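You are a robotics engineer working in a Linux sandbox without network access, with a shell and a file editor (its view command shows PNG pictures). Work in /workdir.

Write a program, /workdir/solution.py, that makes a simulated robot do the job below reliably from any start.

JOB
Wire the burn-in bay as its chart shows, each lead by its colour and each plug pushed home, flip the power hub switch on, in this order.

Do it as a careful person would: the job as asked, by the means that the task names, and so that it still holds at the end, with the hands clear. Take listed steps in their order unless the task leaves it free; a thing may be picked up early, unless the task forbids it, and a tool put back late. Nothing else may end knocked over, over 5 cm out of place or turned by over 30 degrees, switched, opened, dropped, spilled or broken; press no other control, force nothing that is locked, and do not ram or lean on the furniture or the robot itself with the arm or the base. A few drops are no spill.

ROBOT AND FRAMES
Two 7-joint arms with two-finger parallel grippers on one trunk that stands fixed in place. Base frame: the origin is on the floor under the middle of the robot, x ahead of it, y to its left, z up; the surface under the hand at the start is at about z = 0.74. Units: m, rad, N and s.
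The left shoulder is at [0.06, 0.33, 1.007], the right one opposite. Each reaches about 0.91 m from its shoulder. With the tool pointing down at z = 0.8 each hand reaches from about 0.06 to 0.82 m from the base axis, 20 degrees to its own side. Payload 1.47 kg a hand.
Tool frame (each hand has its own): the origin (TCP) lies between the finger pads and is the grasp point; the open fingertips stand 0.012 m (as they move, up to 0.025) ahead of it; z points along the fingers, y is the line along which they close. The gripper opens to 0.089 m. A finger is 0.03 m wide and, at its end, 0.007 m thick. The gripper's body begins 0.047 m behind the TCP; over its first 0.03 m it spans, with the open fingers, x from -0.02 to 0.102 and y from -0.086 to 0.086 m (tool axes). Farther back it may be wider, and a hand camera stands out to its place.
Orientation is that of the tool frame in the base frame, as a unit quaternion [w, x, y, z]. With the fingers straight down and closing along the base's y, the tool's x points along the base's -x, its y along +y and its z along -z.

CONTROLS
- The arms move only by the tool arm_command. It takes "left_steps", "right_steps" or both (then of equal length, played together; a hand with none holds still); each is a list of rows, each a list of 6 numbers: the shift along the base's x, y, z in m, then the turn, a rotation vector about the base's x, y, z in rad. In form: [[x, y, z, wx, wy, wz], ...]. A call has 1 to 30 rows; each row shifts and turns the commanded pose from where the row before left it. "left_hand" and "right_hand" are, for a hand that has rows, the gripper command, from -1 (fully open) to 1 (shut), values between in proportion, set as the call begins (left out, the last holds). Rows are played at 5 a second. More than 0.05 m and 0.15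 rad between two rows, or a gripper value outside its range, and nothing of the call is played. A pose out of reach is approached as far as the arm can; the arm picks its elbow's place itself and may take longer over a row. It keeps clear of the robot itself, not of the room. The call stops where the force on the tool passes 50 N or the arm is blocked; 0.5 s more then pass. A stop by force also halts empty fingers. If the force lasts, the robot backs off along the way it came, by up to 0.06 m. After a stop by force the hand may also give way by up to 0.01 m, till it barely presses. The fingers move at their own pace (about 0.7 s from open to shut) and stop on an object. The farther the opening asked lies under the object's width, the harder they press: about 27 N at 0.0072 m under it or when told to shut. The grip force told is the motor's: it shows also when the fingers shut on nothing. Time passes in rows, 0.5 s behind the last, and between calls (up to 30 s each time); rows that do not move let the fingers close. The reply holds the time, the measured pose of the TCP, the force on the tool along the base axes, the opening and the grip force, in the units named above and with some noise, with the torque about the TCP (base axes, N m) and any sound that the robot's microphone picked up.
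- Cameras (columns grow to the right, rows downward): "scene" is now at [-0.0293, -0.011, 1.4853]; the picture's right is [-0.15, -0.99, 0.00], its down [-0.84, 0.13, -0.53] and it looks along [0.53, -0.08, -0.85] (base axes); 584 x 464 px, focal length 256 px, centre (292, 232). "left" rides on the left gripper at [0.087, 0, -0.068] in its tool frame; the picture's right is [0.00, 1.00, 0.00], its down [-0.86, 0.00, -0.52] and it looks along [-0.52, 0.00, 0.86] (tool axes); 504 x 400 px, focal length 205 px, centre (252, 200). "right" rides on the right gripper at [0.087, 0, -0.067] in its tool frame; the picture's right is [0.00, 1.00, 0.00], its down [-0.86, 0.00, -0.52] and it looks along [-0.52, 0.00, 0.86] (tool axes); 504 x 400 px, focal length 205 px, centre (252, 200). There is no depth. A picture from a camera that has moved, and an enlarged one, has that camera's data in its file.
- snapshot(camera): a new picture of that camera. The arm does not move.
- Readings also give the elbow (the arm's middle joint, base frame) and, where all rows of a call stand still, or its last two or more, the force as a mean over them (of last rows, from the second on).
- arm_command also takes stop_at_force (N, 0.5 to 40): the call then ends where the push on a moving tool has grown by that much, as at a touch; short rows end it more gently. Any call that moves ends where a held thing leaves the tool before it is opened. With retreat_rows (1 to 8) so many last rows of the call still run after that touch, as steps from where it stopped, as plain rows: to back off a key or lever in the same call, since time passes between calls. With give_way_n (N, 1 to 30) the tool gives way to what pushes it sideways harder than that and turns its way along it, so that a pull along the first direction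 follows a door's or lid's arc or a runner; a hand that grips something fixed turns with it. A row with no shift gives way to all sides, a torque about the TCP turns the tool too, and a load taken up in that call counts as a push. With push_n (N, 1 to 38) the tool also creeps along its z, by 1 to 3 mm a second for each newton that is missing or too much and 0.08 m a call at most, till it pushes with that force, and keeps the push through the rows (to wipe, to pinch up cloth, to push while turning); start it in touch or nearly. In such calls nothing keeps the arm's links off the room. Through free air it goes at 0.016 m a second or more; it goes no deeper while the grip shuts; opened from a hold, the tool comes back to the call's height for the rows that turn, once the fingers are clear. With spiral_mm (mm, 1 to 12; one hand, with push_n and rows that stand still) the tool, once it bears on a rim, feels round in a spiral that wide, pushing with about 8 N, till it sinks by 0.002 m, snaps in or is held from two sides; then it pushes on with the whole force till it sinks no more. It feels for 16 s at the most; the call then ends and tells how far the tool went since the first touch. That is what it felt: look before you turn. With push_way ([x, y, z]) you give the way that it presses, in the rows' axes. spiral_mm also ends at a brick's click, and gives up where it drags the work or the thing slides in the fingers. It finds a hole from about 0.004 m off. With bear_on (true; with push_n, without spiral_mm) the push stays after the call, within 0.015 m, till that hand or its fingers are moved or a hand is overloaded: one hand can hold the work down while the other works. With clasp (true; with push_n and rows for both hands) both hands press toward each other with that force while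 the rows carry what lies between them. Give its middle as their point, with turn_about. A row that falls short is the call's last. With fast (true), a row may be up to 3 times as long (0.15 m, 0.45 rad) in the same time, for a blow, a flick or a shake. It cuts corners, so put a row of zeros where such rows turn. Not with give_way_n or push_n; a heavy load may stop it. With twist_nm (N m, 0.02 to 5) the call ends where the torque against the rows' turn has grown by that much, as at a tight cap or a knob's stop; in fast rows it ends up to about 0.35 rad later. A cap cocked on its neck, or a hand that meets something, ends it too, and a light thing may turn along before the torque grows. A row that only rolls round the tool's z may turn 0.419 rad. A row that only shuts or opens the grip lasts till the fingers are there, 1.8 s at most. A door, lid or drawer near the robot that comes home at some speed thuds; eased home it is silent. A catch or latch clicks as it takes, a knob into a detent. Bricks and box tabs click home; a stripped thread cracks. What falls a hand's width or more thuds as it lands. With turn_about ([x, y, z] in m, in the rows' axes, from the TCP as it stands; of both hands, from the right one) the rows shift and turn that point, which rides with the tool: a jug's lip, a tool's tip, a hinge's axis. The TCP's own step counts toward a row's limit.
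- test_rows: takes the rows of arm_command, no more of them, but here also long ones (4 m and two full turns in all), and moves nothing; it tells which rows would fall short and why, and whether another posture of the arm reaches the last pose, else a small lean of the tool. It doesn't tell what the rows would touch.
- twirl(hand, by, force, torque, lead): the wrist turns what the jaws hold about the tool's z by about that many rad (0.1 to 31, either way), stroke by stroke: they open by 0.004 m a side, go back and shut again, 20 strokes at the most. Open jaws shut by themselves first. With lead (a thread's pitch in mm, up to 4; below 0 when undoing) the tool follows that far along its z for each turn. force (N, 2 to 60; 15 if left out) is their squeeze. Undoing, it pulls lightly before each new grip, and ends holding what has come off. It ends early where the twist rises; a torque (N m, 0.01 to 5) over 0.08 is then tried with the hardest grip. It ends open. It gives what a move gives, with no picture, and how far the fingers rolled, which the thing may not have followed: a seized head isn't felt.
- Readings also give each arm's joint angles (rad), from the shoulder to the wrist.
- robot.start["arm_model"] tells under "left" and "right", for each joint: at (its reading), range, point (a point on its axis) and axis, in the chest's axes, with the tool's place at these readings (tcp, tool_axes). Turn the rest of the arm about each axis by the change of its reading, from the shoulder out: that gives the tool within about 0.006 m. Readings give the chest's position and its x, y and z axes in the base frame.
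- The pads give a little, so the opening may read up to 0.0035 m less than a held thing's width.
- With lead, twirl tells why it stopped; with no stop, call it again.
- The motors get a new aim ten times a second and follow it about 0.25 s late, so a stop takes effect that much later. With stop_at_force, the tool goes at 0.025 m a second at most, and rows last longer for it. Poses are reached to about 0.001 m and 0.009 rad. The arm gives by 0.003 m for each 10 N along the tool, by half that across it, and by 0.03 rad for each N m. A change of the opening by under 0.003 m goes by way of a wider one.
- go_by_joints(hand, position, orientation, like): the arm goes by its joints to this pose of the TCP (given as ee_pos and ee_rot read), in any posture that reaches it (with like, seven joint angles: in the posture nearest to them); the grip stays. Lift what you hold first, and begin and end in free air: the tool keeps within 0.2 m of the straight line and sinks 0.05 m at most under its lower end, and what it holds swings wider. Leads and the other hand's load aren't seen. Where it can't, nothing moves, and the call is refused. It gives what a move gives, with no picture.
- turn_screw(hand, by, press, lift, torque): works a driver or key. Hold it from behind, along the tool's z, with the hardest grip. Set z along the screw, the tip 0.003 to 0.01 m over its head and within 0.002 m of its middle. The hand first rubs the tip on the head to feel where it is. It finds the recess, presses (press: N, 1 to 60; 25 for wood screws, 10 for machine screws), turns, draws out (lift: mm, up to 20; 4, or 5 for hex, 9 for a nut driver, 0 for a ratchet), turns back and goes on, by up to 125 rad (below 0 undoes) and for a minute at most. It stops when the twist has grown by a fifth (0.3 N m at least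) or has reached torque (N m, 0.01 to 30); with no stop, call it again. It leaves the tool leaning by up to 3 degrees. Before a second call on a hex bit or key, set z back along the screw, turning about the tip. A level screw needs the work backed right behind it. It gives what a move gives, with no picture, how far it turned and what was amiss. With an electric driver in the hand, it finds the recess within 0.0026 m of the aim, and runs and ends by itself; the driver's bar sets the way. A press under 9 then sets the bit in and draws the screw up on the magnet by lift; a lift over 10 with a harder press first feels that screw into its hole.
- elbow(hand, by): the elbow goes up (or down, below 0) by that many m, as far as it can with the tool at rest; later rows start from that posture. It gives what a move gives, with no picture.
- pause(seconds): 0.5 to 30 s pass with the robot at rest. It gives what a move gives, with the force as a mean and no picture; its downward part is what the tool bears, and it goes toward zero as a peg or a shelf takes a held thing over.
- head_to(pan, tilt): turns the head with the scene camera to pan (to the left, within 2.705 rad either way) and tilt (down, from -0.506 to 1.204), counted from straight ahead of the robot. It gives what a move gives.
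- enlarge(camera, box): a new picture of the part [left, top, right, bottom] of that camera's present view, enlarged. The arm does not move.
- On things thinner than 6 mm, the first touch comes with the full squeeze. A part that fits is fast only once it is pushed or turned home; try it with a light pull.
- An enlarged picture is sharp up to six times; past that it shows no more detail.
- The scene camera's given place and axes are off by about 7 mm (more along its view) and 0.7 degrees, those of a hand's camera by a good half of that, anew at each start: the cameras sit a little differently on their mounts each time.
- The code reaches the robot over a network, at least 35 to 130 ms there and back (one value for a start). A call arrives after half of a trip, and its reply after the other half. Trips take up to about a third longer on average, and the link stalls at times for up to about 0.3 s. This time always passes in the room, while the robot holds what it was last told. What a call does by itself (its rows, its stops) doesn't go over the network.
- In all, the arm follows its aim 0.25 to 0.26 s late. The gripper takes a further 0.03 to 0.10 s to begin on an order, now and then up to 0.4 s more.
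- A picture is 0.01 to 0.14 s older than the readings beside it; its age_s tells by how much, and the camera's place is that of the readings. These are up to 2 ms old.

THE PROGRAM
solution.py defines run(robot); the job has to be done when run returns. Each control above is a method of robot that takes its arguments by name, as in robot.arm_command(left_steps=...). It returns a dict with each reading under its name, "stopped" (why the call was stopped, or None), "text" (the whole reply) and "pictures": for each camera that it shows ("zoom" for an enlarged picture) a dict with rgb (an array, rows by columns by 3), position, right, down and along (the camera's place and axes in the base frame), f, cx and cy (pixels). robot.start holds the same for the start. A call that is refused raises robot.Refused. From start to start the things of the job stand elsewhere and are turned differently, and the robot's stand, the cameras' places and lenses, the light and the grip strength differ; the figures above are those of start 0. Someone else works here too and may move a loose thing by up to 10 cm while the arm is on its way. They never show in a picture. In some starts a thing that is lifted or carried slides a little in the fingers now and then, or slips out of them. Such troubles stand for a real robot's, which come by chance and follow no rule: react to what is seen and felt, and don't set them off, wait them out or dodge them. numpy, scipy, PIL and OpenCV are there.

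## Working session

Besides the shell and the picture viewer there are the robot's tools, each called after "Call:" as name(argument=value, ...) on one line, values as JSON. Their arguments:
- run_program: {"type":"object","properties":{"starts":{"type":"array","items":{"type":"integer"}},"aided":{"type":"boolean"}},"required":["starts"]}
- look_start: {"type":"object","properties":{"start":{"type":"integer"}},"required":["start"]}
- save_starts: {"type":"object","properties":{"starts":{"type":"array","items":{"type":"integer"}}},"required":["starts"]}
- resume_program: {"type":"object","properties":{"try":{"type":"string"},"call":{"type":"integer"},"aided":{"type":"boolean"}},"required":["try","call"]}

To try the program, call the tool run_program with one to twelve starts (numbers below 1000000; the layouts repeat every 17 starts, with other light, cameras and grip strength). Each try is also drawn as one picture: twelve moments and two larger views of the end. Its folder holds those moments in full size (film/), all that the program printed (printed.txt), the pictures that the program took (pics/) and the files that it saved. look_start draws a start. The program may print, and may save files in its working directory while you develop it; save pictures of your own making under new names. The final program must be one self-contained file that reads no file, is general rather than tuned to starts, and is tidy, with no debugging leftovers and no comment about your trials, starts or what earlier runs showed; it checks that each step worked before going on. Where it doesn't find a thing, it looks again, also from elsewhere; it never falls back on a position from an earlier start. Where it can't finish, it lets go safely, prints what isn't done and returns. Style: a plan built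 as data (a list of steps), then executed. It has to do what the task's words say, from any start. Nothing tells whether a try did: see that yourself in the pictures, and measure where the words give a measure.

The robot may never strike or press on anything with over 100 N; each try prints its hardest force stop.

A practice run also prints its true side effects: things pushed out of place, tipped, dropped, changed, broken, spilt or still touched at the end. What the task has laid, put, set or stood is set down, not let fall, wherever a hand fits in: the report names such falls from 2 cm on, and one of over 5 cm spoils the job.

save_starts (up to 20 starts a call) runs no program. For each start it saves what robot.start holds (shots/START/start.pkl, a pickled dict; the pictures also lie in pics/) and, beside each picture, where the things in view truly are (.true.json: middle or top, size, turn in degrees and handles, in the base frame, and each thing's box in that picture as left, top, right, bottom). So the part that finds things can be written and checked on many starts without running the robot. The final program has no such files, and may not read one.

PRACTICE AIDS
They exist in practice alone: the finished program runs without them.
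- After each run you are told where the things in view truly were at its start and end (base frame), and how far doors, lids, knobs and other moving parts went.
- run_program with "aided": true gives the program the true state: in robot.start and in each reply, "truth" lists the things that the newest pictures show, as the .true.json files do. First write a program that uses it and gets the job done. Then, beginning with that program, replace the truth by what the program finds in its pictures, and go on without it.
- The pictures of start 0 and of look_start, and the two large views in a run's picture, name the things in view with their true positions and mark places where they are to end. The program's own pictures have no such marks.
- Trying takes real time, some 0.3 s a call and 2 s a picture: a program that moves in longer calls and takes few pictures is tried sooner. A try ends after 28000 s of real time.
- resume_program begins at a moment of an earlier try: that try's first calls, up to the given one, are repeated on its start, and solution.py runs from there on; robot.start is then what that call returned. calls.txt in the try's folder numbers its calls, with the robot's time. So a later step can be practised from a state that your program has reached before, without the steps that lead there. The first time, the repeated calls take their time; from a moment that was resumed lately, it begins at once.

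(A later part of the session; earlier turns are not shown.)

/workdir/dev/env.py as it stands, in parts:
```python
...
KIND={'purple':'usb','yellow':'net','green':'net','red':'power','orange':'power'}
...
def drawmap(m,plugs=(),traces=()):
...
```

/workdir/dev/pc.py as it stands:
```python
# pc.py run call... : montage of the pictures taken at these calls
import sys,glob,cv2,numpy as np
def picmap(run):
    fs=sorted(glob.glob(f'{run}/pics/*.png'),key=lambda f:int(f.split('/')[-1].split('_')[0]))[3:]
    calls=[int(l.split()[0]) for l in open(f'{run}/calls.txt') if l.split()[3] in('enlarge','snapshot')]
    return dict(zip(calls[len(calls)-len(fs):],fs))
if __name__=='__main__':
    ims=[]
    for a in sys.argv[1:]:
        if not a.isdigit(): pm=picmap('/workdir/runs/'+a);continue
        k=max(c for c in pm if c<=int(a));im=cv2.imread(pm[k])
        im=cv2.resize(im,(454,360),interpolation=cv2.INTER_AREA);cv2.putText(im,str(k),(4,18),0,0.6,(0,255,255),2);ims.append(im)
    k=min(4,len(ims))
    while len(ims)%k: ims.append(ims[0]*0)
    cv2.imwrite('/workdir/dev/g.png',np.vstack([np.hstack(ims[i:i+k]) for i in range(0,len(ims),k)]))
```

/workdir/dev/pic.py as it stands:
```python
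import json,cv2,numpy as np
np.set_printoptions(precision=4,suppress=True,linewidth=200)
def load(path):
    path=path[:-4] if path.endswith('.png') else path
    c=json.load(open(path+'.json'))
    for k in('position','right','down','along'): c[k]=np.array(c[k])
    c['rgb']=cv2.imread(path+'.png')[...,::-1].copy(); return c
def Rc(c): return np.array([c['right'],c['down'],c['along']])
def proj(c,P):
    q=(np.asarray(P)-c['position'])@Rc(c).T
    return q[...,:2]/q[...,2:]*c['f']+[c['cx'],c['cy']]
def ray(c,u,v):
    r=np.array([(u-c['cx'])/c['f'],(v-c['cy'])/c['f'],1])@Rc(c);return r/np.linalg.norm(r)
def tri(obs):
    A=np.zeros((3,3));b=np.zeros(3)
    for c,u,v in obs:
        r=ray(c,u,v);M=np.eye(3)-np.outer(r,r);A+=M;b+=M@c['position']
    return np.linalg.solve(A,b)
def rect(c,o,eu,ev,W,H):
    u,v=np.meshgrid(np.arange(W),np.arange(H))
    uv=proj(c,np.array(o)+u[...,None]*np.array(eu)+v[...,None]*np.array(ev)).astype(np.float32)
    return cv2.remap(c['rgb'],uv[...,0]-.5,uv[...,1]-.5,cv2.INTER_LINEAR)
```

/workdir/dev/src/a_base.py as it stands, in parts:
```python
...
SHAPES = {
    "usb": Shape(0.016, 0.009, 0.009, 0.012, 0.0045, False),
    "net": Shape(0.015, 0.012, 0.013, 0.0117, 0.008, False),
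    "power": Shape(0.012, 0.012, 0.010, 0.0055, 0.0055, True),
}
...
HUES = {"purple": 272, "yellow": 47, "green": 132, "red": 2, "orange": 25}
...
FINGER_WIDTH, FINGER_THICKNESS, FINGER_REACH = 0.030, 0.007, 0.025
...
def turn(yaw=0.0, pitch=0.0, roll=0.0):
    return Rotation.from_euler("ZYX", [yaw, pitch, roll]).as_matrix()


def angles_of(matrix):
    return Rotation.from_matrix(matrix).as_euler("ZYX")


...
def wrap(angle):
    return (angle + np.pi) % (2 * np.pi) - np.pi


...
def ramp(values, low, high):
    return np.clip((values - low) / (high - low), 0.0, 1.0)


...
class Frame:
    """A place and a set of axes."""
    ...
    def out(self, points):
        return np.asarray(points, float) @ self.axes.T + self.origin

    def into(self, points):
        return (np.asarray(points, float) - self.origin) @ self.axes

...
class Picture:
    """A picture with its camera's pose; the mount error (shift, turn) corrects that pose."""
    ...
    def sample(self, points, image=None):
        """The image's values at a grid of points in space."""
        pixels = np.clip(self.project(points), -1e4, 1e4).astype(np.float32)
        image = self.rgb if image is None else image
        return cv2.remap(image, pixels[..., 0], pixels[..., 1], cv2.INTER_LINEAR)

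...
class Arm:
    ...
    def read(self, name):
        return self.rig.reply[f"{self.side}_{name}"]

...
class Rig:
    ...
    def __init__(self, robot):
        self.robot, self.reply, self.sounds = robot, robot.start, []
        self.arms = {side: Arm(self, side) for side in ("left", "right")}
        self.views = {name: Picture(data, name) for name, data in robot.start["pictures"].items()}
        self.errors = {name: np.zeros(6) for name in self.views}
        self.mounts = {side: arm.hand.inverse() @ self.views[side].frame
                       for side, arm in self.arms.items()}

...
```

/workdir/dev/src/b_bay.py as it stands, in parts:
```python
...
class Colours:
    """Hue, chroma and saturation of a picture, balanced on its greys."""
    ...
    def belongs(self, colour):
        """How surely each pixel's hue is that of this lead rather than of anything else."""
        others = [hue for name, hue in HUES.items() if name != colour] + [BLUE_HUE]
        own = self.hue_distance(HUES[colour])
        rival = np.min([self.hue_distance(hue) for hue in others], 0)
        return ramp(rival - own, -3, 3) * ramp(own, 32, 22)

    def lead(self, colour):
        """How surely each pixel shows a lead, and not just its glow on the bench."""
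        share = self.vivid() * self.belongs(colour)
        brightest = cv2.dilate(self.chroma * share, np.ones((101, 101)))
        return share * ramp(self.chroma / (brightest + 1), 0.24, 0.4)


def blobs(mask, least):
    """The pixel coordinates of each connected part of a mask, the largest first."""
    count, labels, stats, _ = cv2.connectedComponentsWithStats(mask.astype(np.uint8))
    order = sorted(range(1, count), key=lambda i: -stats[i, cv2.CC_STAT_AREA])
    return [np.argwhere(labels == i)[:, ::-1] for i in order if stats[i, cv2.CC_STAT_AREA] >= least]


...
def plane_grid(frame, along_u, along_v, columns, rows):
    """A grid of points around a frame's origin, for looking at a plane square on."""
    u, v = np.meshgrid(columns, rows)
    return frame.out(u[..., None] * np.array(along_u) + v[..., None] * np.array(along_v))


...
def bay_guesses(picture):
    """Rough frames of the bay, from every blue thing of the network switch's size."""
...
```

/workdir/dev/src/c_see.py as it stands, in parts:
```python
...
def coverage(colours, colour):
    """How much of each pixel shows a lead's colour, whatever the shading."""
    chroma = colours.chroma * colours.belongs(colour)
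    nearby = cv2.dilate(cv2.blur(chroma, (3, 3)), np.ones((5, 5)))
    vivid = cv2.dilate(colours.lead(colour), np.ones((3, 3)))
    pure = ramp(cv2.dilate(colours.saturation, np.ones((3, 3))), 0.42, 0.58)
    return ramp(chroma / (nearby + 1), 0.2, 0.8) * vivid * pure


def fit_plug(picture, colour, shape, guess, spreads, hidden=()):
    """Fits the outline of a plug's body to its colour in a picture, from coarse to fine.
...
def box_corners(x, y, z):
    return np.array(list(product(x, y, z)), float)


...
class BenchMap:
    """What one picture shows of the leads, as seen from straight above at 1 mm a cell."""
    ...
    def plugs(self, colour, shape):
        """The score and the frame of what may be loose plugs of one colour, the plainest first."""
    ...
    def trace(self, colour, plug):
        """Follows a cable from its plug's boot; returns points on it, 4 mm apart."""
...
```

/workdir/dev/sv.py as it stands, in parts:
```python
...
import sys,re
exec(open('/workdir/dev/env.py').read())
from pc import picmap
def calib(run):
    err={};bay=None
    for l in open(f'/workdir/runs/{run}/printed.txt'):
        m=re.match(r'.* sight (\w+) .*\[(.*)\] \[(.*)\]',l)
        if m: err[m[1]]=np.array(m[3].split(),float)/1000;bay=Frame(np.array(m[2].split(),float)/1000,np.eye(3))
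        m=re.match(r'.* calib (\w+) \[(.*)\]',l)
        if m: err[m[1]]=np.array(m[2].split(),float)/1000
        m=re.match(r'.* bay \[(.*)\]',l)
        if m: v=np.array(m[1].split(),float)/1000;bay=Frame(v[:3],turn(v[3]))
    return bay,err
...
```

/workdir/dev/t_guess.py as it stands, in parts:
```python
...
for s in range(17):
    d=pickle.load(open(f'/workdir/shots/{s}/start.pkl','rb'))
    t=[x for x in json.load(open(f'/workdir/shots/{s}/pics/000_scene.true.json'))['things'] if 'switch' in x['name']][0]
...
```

View /workdir/dev/g.png

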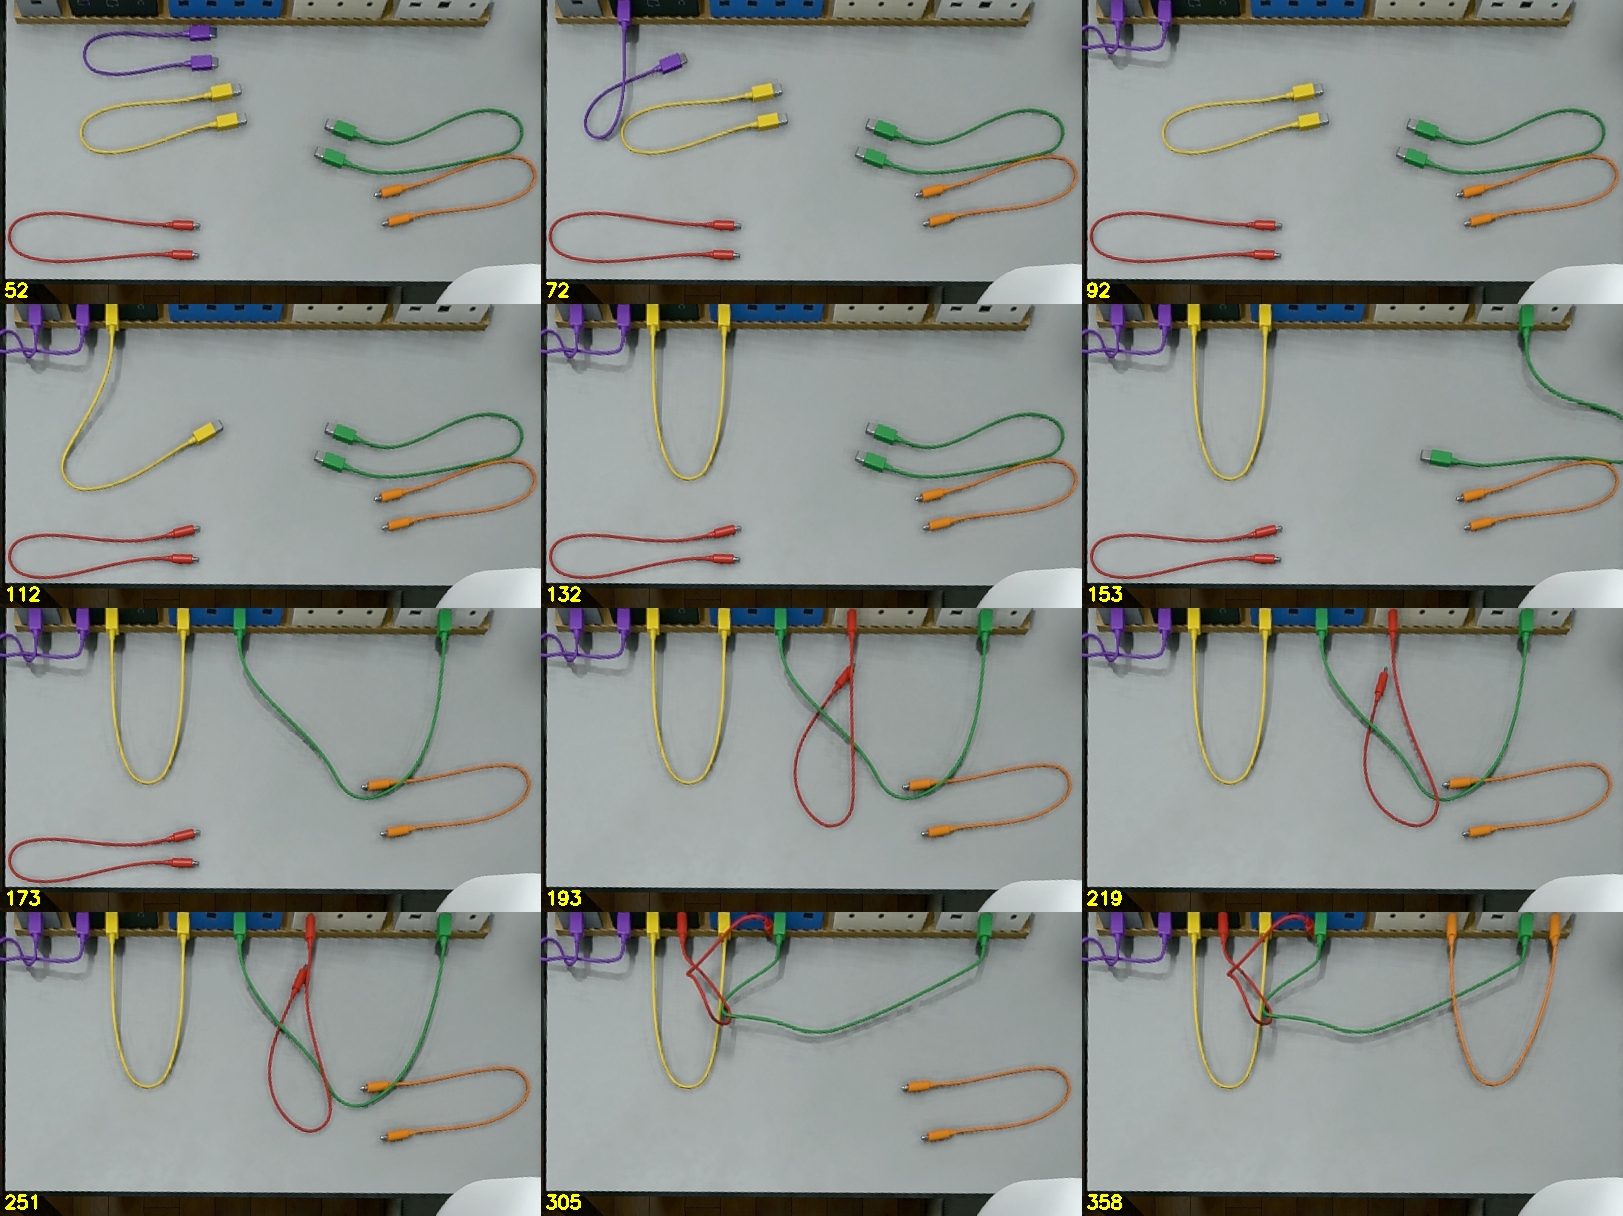

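```bash
cd /workdir && python dev/sv.py 009_start1 49 150 170 191 311 331 && cp dev/g.png dev/g1.png && python dev/sv.py 009_start12 49 149 185 227 293 340 && cp dev/g.png dev/g2.png && python dev/sv.py 009_start7 49 69 89 && python -c "
import cv2,numpy as np
cv2.imwrite('/workdir/dev/g.png',np.vstack([cv2.imread('/workdir/dev/'+f) for f in ('g1.png','g2.png','g.png')]))"
```

```text
(no output)
```

View /workdir/dev/g.png

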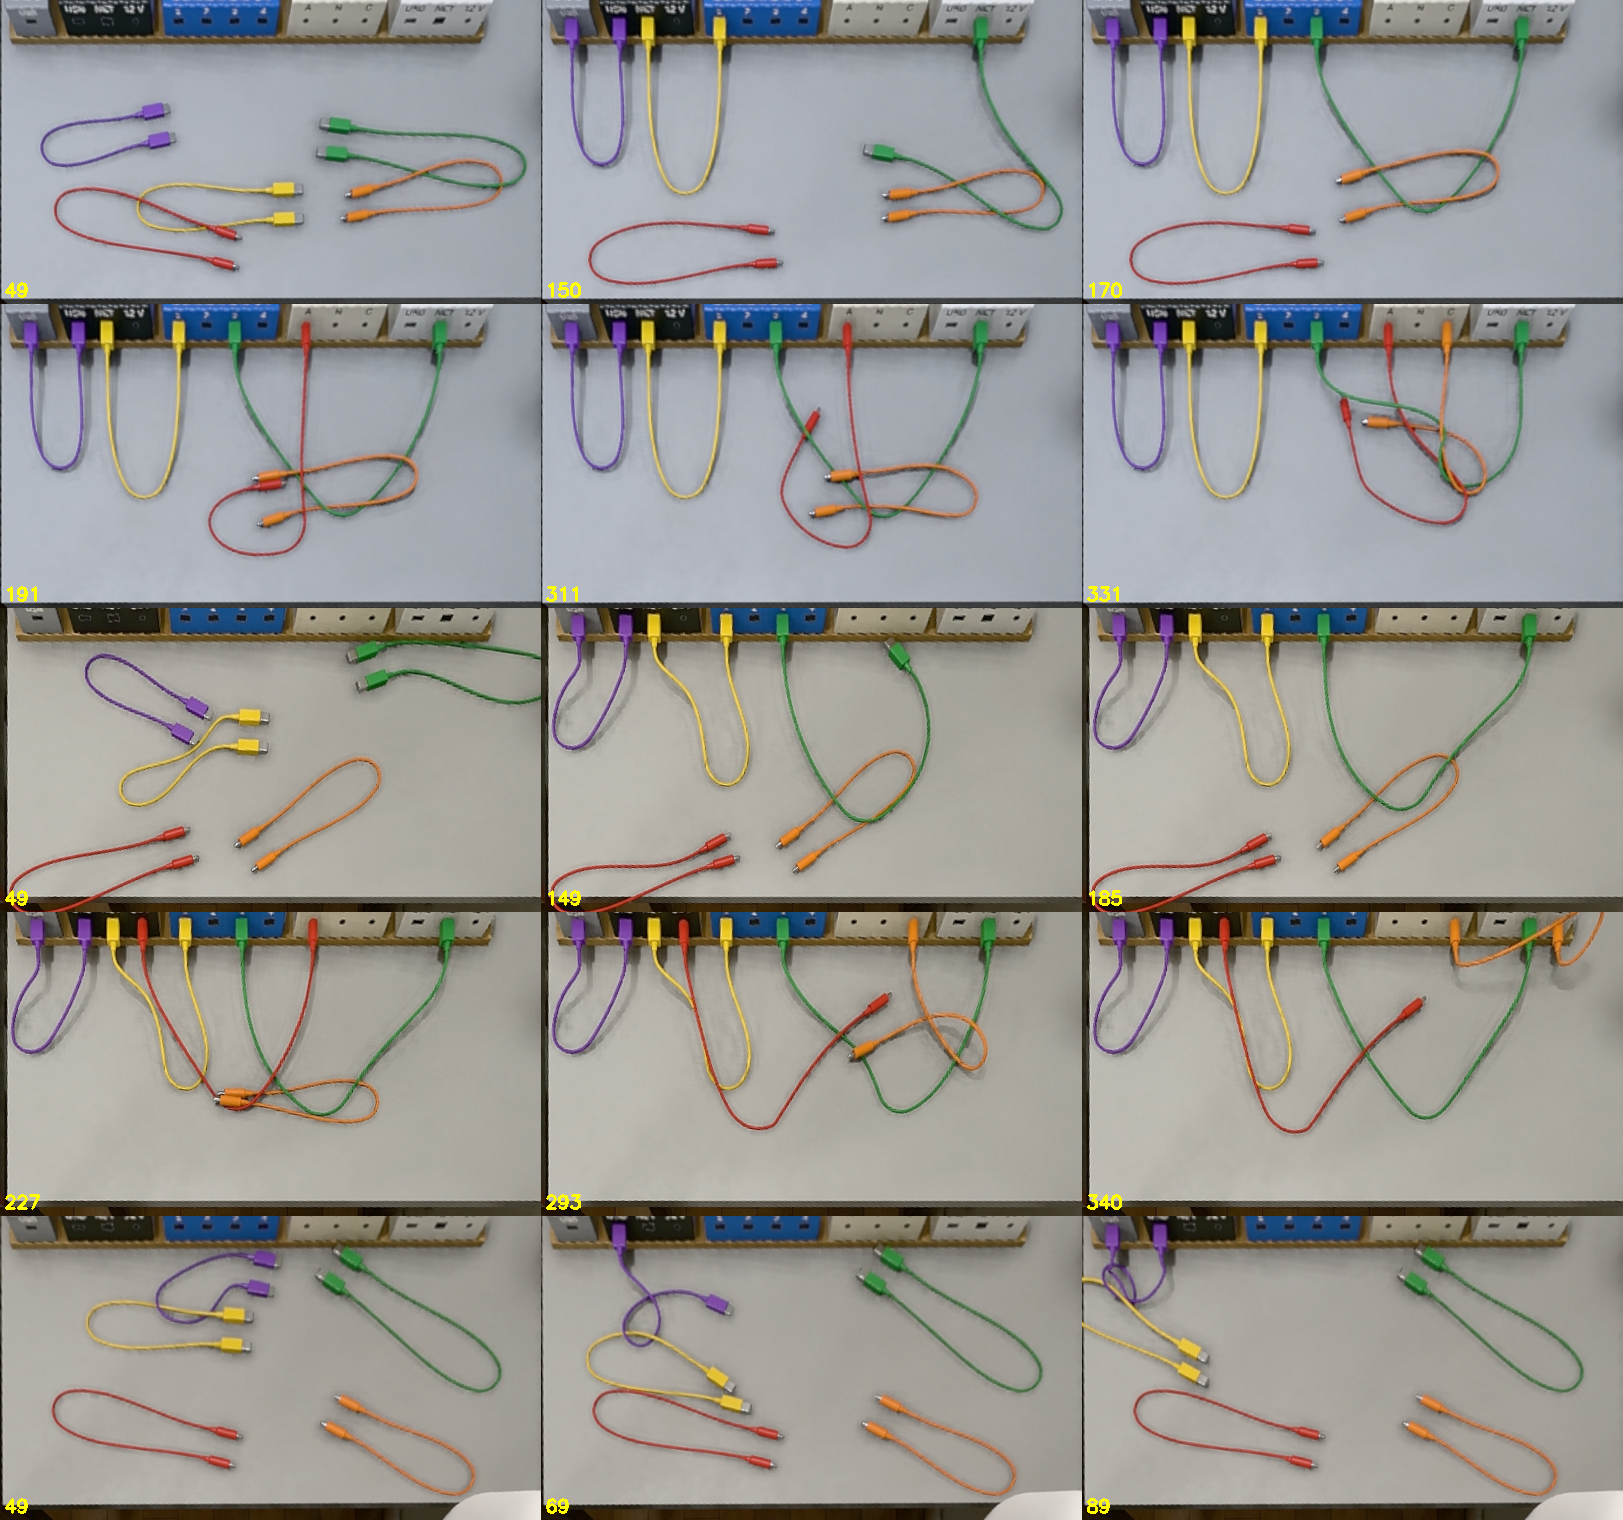

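```bash
cd /workdir && cat > dev/lay.py <<'EOF'
exec(open('/workdir/dev/env.py').read())
ims=[];S=0.0019
for s in range(17):
    st=pickle.load(open(f'/workdir/shots/{s}/start.pkl','rb'))
    f=glob.glob(f'/workdir/shots/{s}/pics/*scene.true.json')[0];t=json.load(open(f))
    t=t if isinstance(t,list) else t.get('things',t)
    sw=[o for o in t if 'switch' in o['name']]
    p=Picture(st['pictures']['scene'],'scene')
    g=list(bay_guesses(p))
    c=np.array(sw[0].get('centre',sw[0].get('middle'))) if sw else None
    bay=Frame(c-[0.052,0.008,0.035],np.eye(3)) if sw else g[0]
    xs,ys=np.arange(-0.04,0.37,S),np.arange(-0.52,0.34,S)
    pts=plane_grid(Frame(bay.out([0,0,-0.034]),bay.axes),[0,-1,0],[-1,0,0],ys,xs)
    im=(255*(p.sample(pts)/255)**0.8).astype(np.uint8)[...,::-1].copy()
    for a,b,r,col in ((.392,.331,.17,(255,0,160)),(.294,.202,.21,(0,200,200)),(.257,.038,.25,(0,0,200)),(.13,-.134,.25,(0,140,0)),(-.038,-.171,.21,(0,120,255))):
        u=np.linspace(-1,1,41);y=(a+b)/2+(a-b)/2*u;x=r*(1-np.abs(u)**2.6)
        for q in np.c_[(-y-ys[0])/S,(x-xs[0])/S].astype(int): cv2.circle(im,tuple(map(int,q)),0,col,-1)
    cv2.putText(im,f'{s} {bay.origin[0]:.3f} {bay.origin[1]:.2f}',(4,im.shape[0]-8),0,0.5,(0,255,255),2);ims.append(im)
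k=4
while len(ims)%k: ims.append(ims[0]*0)
cv2.imwrite('/workdir/dev/g.png',np.vstack([np.hstack(ims[i:i+k]) for i in range(0,len(ims),k)]))
EOF
python dev/lay.py
```

```text
(no output)
```

View /workdir/dev/g.png

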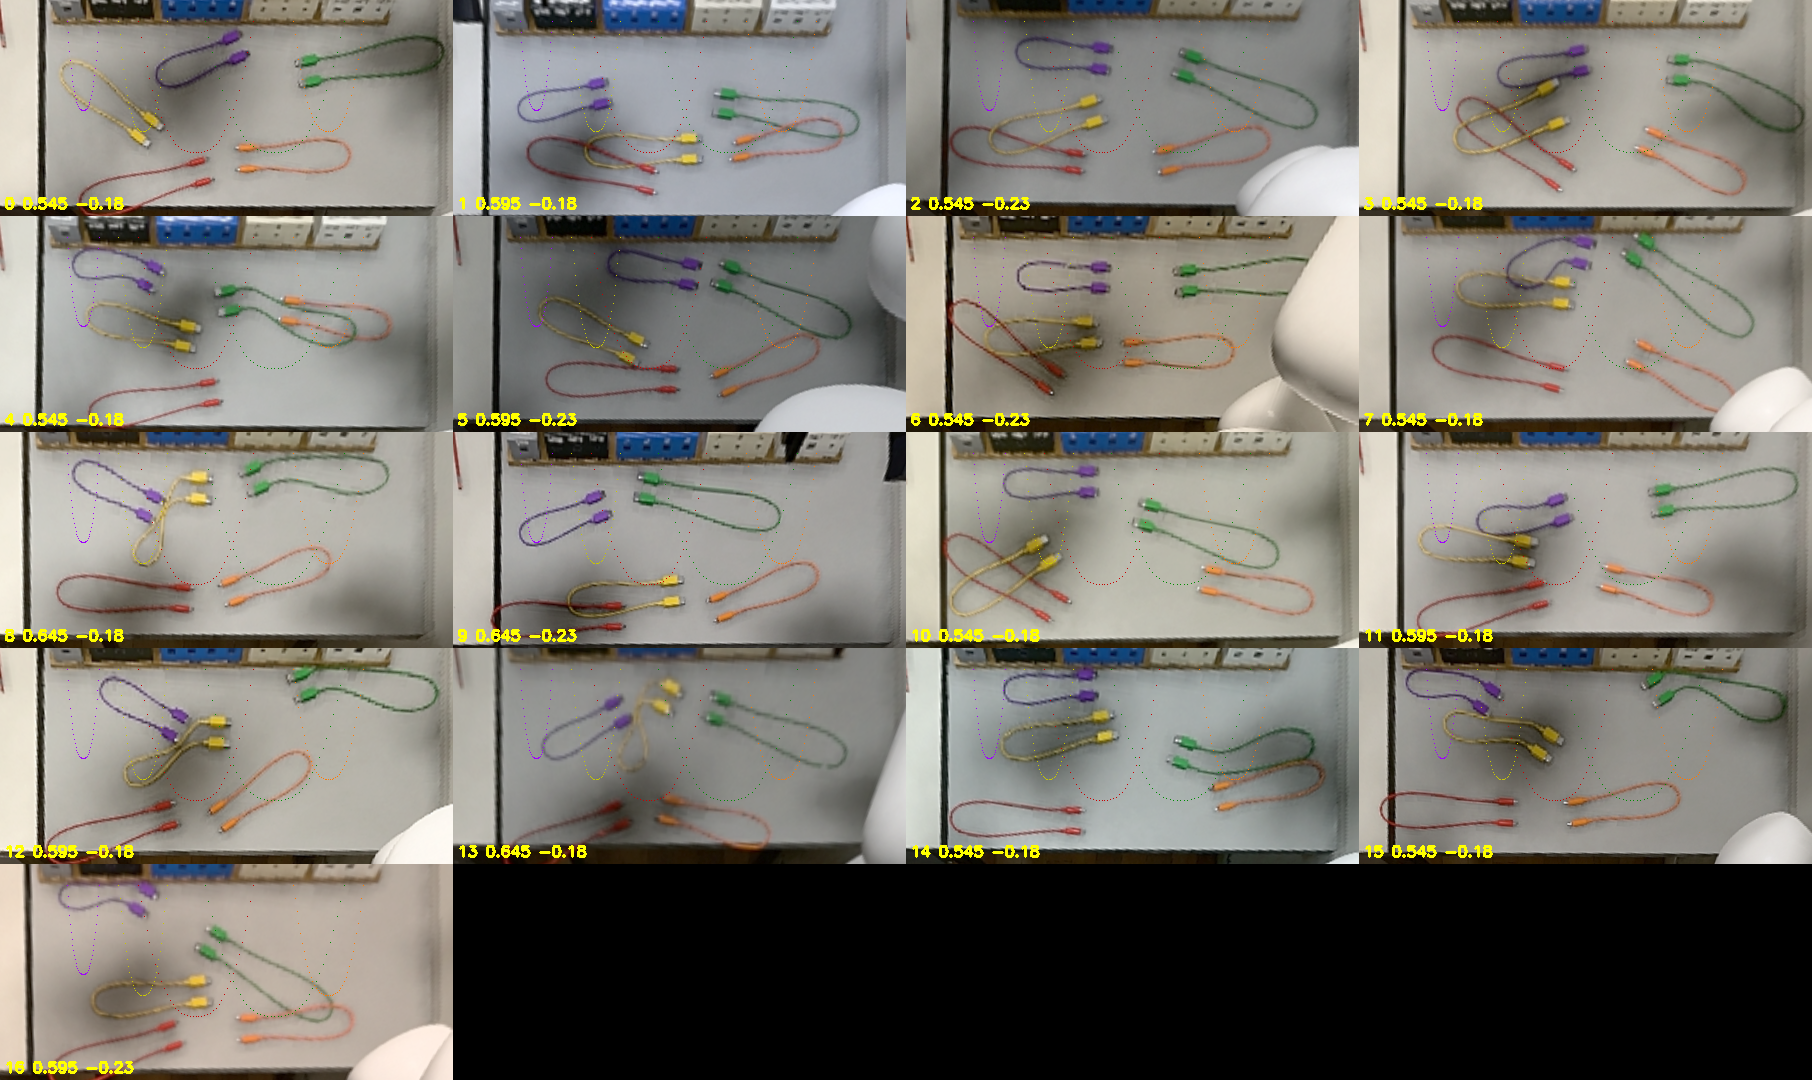

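```bash
cd /workdir
cat > dev/t_hsv.py <<'EOF'
exec(open('/workdir/dev/env.py').read())
from pc import picmap
rows=[]
for run,c,col in (('009_start7',230,'green'),('009_start7',482,'red'),('009_start7',101,'yellow'),('009_start7',157,'yellow'),('009_start1',216,'red'),('009_start1',61,'purple')):
    pm=picmap('/workdir/runs/'+run);rgb=cv2.imread(pm[c])[...,::-1];k=Colours(rgb)
    g=lambda a:np.repeat(np.clip(a*255,0,255).astype(np.uint8)[...,None],3,2)
    cm=lambda a:cv2.applyColorMap(np.clip(a*255,0,255).astype(np.uint8),cv2.COLORMAP_JET)
    rows.append(np.vstack([cv2.resize(i,(300,238),interpolation=cv2.INTER_AREA) for i in (rgb[...,::-1],cm(k.saturation*k.belongs(col)),cm(k.chroma/200*k.belongs(col)),g(coverage(k,col)))]))
cv2.imwrite('/workdir/dev/g.png',np.hstack(rows))
EOF
python dev/t_hsv.py
```

```text
(no output)
```

View /workdir/dev/g.png

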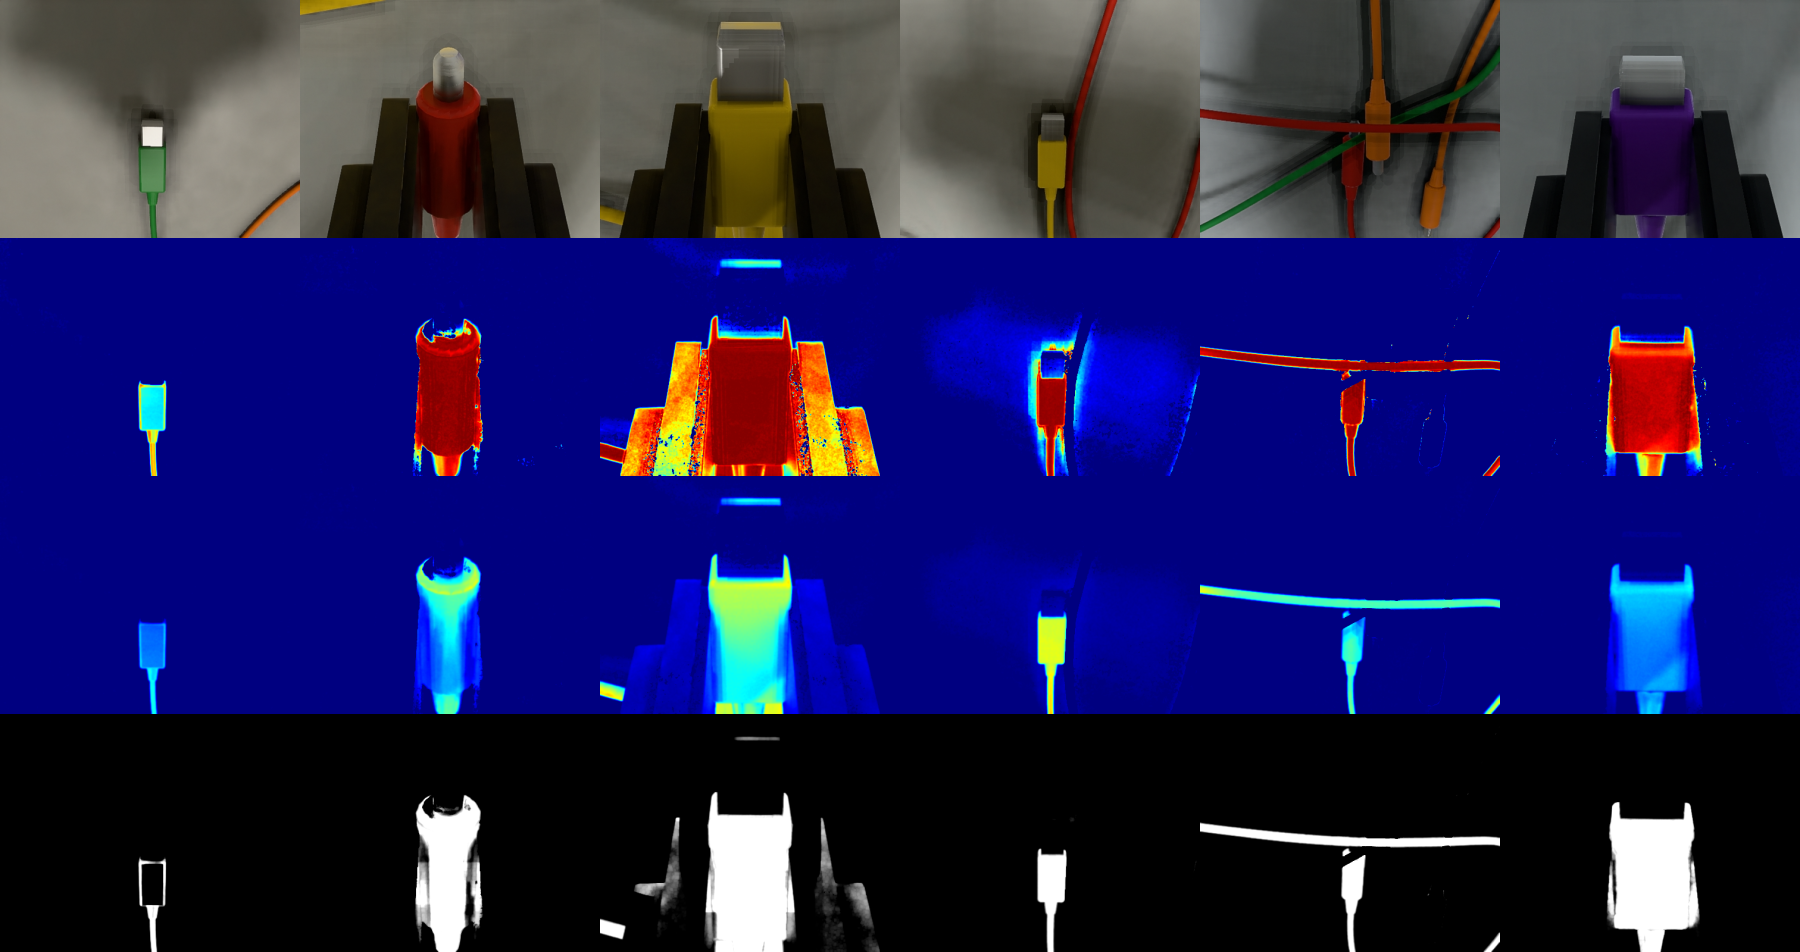

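```bash
cd /workdir && python - <<'EOF'
import re
p='dev/src/b_bay.py';s=open(p).read()
old=s[s.index('    def lead(self, colour):'):s.index('def blobs(')]
new='''    def lead(self, colour):
        """How surely each pixel shows a lead: plain, in deep shade or under a sheen; not its glow."""
        belongs, vivid = self.belongs(colour), self.vivid()
        strongest = cv2.dilate(self.chroma * vivid * belongs, np.ones((101, 101)))
        strength = self.chroma / (strongest + 1)
        plain = vivid * np.maximum(ramp(strength, 0.24, 0.4), ramp(self.saturation, 0.8, 0.92))
        sheen = ramp(strength, 0.45, 0.6) * ramp(strongest, 28, 36) * ramp(self.saturation, 0.1, 0.16)
        return belongs * np.maximum(plain, sheen)


'''
open(p,'w').write(s.replace(old,new))
p='dev/src/c_see.py';s=open(p).read()
s=s.replace('''    vivid = cv2.dilate(colours.lead(colour), np.ones((3, 3)))
    pure = ramp(cv2.dilate(colours.saturation, np.ones((3, 3))), 0.42, 0.58)
    return ramp(chroma / (nearby + 1), 0.2, 0.8) * vivid * pure
''','''    return ramp(chroma / (nearby + 1), 0.2, 0.8) * cv2.dilate(colours.lead(colour), np.ones((3, 3)))
''')
open(p,'w').write(s)
EOF
cat > dev/t_fit.py <<'EOF'
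exec(open('/workdir/dev/env.py').read())
import re
from pc import picmap
from sv import calib
rng=np.random.default_rng(0)
for run in sys.argv[1:]:
    bay,err=calib(run);pm=picmap('/workdir/runs/'+run);log=open(f'/workdir/runs/{run}/printed.txt').read().splitlines();out={'hover':[],'hand':[]}
    for i,l in enumerate(log):
        m=re.match(r'\[(\d+) .*true (\w+) plug \[(.*?)\] (\S+) (\S+) in hand \[(.*)\]',l)
        if not m or int(m[1])>700: continue
        ih=np.array(m[6].split(),float)/1000
        if abs(ih[1])>0.008 or not 0.008<ih[0]<0.03: continue
        d=load(pm[int(m[1])][:-4]);side=None
        for q in log[:i][::-1]:
            mm=re.search(r' (left|right) \d$',q)
            if mm: side=mm[1];break
        p=Picture(d,side,err[side]);c=m[2];sh=SHAPES[KIND[c]];t=Frame(np.array(m[3].split(),float),turn(np.radians(float(m[4]))))
        if ih[2]<-0.08:
            b=BenchMap(p,bay,[]);best=None
            for sc,g in b.plugs(c,sh):
                if np.linalg.norm(g.origin-t.origin)<0.015:
                    f,fill=fit_plug(p,c,sh,g,(0.004,0.004,0.0005,0.15,0.01));best=(sc,fill,*(t.into(f.origin)[:2]*1000),np.degrees(wrap(f.yaw-t.yaw)));break
            out['hover'].append((m[1],c,best))
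        elif t.origin[2]>0.765:
            hand=Frame(t.origin-t.axes@ih,t.axes)
            fingers=[hand.out(box_corners((-FINGER_WIDTH/2,FINGER_WIDTH/2),(s*(sh.width/2-0.0007),s*0.03),(-FINGER_REACH,0.01))) for s in(-1,1)]
            f,fill=fit_plug(p,c,sh,t,(0.002,0.0005,0.002,0.01,0.1),fingers);tip=t.into(f.out([sh.tip,0,0]))-[sh.tip,0,0]
            out['hand'].append((m[1],c,(fill,*tip*1000,np.degrees(angles_of(f.axes)[1]),float(m[5]))))
    for k in out:
        print(run,k,' | '.join(f"{n}{c[0]} "+(' '.join(f'{v:.2f}' if j<(2 if k=='hover' else 1) else f'{v:.0f}' if j>3 else f'{v:.1f}' for j,v in enumerate(b)) if b else 'NONE') for n,c,b in out[k]))
EOF
(python dev/t_fit.py 009_start7 009_start12 & python dev/t_fit.py 009_start1 009_start14; wait)
```

```text
009_start7 hover 52p 1.25 0.99 0.3 0.5 -1 | 72p 1.25 0.99 -0.2 -0.1 -0 | 92y 1.25 1.00 -1.3 0.3 0 | 119y 1.25 0.98 0.0 0.0 1 | 139y 1.25 1.00 -0.0 0.9 -0 | 157y 1.25 1.00 0.6 -0.7 -0 | 193g 1.25 0.98 -0.2 0.7 -0 | 230g 1.24 0.97 1.1 -0.8 0 | 236g 1.24 0.98 1.0 -0.7 0 | 473r 1.24 1.00 0.1 -0.0 -1 | 491r 1.24 1.00 -0.5 -0.1 0 | 511r 1.25 1.00 -1.6 0.6 -0 | 533o 1.25 0.99 -0.7 -0.1 -0 | 554o 1.25 0.99 -0.0 0.6 1 | 599g 1.23 0.99 0.0 -0.6 0 | 605g 1.24 0.99 -0.0 -0.5 0
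009_start7 hand 61p 1.00 -0.1 -0.7 0.7 -2 90 | 81p 0.99 0.8 -0.3 -0.6 2 90 | 101y 1.00 -0.0 0.2 -1.7 10 82 | 128y 0.99 -0.2 -0.3 -1.1 7 90 | 166y 1.00 -0.7 0.4 1.1 -2 90 | 204g 0.99 -0.7 -0.3 1.6 -4 90 | 482r 0.99 -0.4 -0.1 -0.1 2 89 | 500r 0.99 -0.3 0.1 0.8 -1 90 | 522r 0.99 -0.2 -0.5 -0.2 1 90 | 543o 0.91 0.9 -0.3 1.1 -1 90 | 564o 0.88 -0.1 0.0 1.1 -3 90
009_start12 hover 52p 1.25 0.99 -0.2 -0.7 0 | 72p 1.25 0.99 0.5 0.6 0 | 92y 1.25 0.97 1.0 1.0 1 | 112y 1.25 0.97 0.8 1.3 1 | 132g 1.25 0.99 -0.3 0.6 0 | 167g 1.25 0.98 1.0 -1.2 0 | 188r 1.23 1.00 1.2 -0.9 -0 | 208r 1.22 0.99 -0.5 -0.4 0 | 230o 1.16 0.98 -6.8 -6.9 -6 | 240o 1.17 0.98 -4.8 -5.5 -1 | 240o 1.17 0.98 -1.5 5.0 -5 | 262o 1.21 0.99 -0.7 0.1 -1 | 274o 1.24 0.99 -1.0 0.5 1 | 343r 1.25 0.99 0.4 -0.2 0
009_start12 hand 61p 1.00 0.4 -0.1 -0.3 -0 88 | 81p 0.99 0.1 -0.8 1.2 -2 90 | 101y 1.00 0.3 -0.0 0.1 -2 90 | 121y 1.00 0.6 -0.8 0.3 -1 90 | 141g 0.98 0.7 -0.0 0.2 -3 89 | 177g 0.99 0.4 -0.7 1.2 -5 91 | 197r 0.99 0.1 -0.5 0.4 -1 90 | 219r 0.98 -0.5 0.1 0.4 -0 90 | 285o 0.94 0.4 0.2 0.5 -2 91 | 352r 0.98 0.6 0.1 -0.6 -0 89
009_start1 hover 52p 1.25 0.99 0.6 0.5 -0 | 72p 1.25 0.99 -0.6 -0.4 0 | 92y 1.25 0.99 0.2 0.6 -0 | 112y 1.25 0.97 0.4 -0.1 -1 | 132g 1.25 0.99 -0.5 0.5 0 | 153g 1.25 0.99 -0.4 0.6 0 | 173r 1.24 0.99 0.0 -0.3 1 | 194r 1.24 1.00 -0.2 -0.2 -0 | 216r 1.18 0.71 6.3 -0.7 -2 | 222r 1.16 0.71 6.4 -1.3 -4 | 278r 1.20 0.74 6.0 -0.9 -3 | 314o 1.25 1.00 -1.5 -0.4 -1 | 334o 1.23 1.00 -1.3 0.6 -1 | 354o 1.19 0.95 -0.9 -0.5 0 | 371o 1.11 0.99 -1.2 0.3 -1 | 389o 1.22 0.99 -0.5 -0.1 -0 | 404o 1.24 0.99 -0.8 -0.4 0 | 438o 1.25 0.99 -1.5 -1.0 -1 | 488r 1.24 0.99 -1.1 0.1 -0
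009_start1 hand 61p 1.00 0.1 0.3 0.2 -2 90 | 81p 1.00 0.3 0.4 -0.1 -1 90 | 101y 1.00 0.6 -0.1 -0.0 -2 90 | 121y 1.00 0.2 0.3 1.0 -4 92 | 142g 0.99 0.3 -0.6 1.0 -3 90 | 162g 1.00 0.2 -0.2 0.5 -2 89 | 183r 0.98 -0.5 -0.5 0.4 -0 90 | 323o 0.96 0.2 -0.3 0.4 -2 92 | 450o 0.96 0.0 -0.7 0.4 0 89 | 497r 0.99 0.6 -0.2 -0.8 0 89
009_start14 hover 55p 1.25 0.99 0.4 0.0 0 | 75p 1.25 0.99 1.1 0.5 -1 | 95y 1.25 0.95 0.6 -1.1 -0 | 115y 1.25 1.00 0.1 -0.3 -0 | 135g 1.25 0.99 -0.7 -0.5 -0 | 156g 1.25 0.99 -0.2 0.3 0 | 176r 1.25 0.99 -0.1 -0.2 -0 | 222r NONE | 284r 1.15 0.88 0.3 -1.4 7 | 308o 1.24 0.99 -1.4 0.1 -1 | 329o 1.25 0.99 -0.4 -0.0 0
009_start14 hand 64p 0.95 0.1 -0.4 -0.8 2 90 | 84p 0.82 2.5 0.4 -2.8 8 90 | 104y 1.00 -0.2 -0.6 0.9 -3 90 | 124y 1.00 -0.2 -0.7 0.9 -3 90 | 145g 1.00 -0.1 0.3 1.4 -4 90 | 165g 1.00 -0.2 -0.1 1.3 -4 90 | 185r 0.99 0.1 -0.2 0.3 -1 90 | 297r 0.98 -0.0 -0.9 0.2 0 90 | 318o 0.97 0.1 0.2 0.1 -1 90 | 340o 0.97 -0.3 -0.7 0.6 -1 90
```

```bash
cd /workdir && cat > dev/t_len.py <<'EOF'
exec(open('/workdir/dev/env.py').read())
from pc import picmap
from sv import calib
for run,c in (('009_start14',52),('009_start1',49),('009_start7',49),('009_start12',49),('009_start12',185),('009_start14',173),('009_start1',170),('009_start14',193)):
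    bay,err=calib(run);pm=picmap('/workdir/runs/'+run);k=max(q for q in pm if q<=c)
    b=BenchMap(Picture(load(pm[k][:-4]),'scene',err['scene']),bay,[])
    o=[]
    for col in HUES:
        ps=b.plugs(col,SHAPES[KIND[col]])
        o.append(f"{col} {[round(float(s),2) for s,_ in ps][:4]} {[len(b.trace(col,p))*4 for _,p in ps[:2]]} pieces {[len(q) for q in blobs(b.masks[col]>0.5,40)]}")
    print(run,c,*o,sep='\n   ')
EOF
python dev/t_len.py
```

```text
009_start14
   52
   purple [1.24, 1.21] [328, 332] pieces [2708]
   yellow [1.23, 1.21, 0.81] [416, 412] pieces [3455, 78]
   green [1.22, 1.22] [528, 528] pieces [2005, 1431]
   red [1.25, 1.24] [488, 484] pieces [3165]
   orange [1.24, 1.24, 0.82] [404, 404] pieces [2783]
009_start1
   49
   purple [1.23, 1.23] [332, 332] pieces [2453]
   yellow [1.24, 1.23] [416, 332] pieces [1579, 886, 655, 49]
   green [1.23, 1.22] [528, 528] pieces [806, 757, 467, 412, 303, 69]
   red [1.25, 1.22] [488, 488] pieces [2099, 935]
   orange [1.25, 1.24, 0.82] [408, 408] pieces [1529, 1428, 53, 49]
009_start7
   49
   purple [1.23, 1.21] [328, 276] pieces [873, 714, 588]
   yellow [1.23, 1.21] [412, 412] pieces [2319, 1053]
   green [1.18, 1.18] [16, 32] pieces [1517, 791, 688]
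   red [1.24, 1.24] [488, 488] pieces [2946]
   orange [1.24, 1.24, 0.84] [408, 408] pieces [3143]
009_start12
   49
   purple [1.23, 1.22] [328, 428] pieces [2698]
   yellow [1.21, 1.19] [412, 412] pieces [3555]
   green [1.22, 1.21] [528, 528] pieces [2844, 898]
   red [1.24, 1.24, 0.9] [492, 492] pieces [3456]
   orange [1.24, 1.24, 0.84] [408, 408] pieces [2929, 64]
009_start12
   185
   purple [0.97, 0.96] [316, 316] pieces [2010]
   yellow [0.81] [168] pieces [2401]
   green [1.04, 1.0] [544, 544] pieces [1210, 1097, 603]
   red [1.25, 1.24, 0.89] [492, 492] pieces [3404]
   orange [1.24, 1.24, 0.85] [392, 408] pieces [1475, 714, 625, 58]
009_start14
   173
   purple [0.91] [72] pieces [1383]
   yellow [] [] pieces [2243]
   green [0.94] [516] pieces [1753, 1066]
   red [1.25, 1.24] [488, 488] pieces [3120]
   orange [1.24, 1.19, 0.86] [704, 408] pieces [2383, 452]
009_start1
   170
   purple [1.23, 1.22] [364, 364] pieces [2538]
   yellow [0.99, 0.96] [408, 408] pieces [2602]
   green [1.24, 1.24] [612, 564] pieces [1172, 1151, 248, 246, 239]
   red [1.24, 1.24] [492, 492] pieces [3064]
   orange [1.24, 1.24, 0.9, 0.81] [412, 416] pieces [2507, 680, 55]
009_start14
   193
   purple [0.92] [72] pieces [1363]
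   yellow [] [] pieces [2249]
   green [0.95] [516] pieces [1835, 588, 286]
   red [1.15] [472] pieces [2621]
   orange [1.24, 1.2, 0.87] [424, 408] pieces [2387, 459]
```

```bash
cd /workdir && cat > dev/t_map.py <<'EOF'
exec(open('/workdir/dev/env.py').read())
from pc import picmap
from sv import calib
ims=[]
for a in sys.argv[1:]:
    if not a.isdigit(): run=a;bay,err=calib(run);pm=picmap('/workdir/runs/'+run);continue
    k=max(q for q in pm if q<=int(a));p=Picture(load(pm[k][:-4]),'scene',err['scene'])
    b=BenchMap(p,bay,[]);ps=[(c,q) for c in HUES for s,q in b.plugs(c,SHAPES[KIND[c]]) if s>1.05]
    im=drawmap(b,[q for _,q in ps])[:420]
    ims.append(np.hstack([cv2.resize(p.rgb,(528,420)),im])[...,::-1])
cv2.imwrite('/workdir/dev/g.png',np.vstack(ims))
EOF
python dev/t_map.py 009_start7 49 009_start12 185
```

```text
(no output)
```

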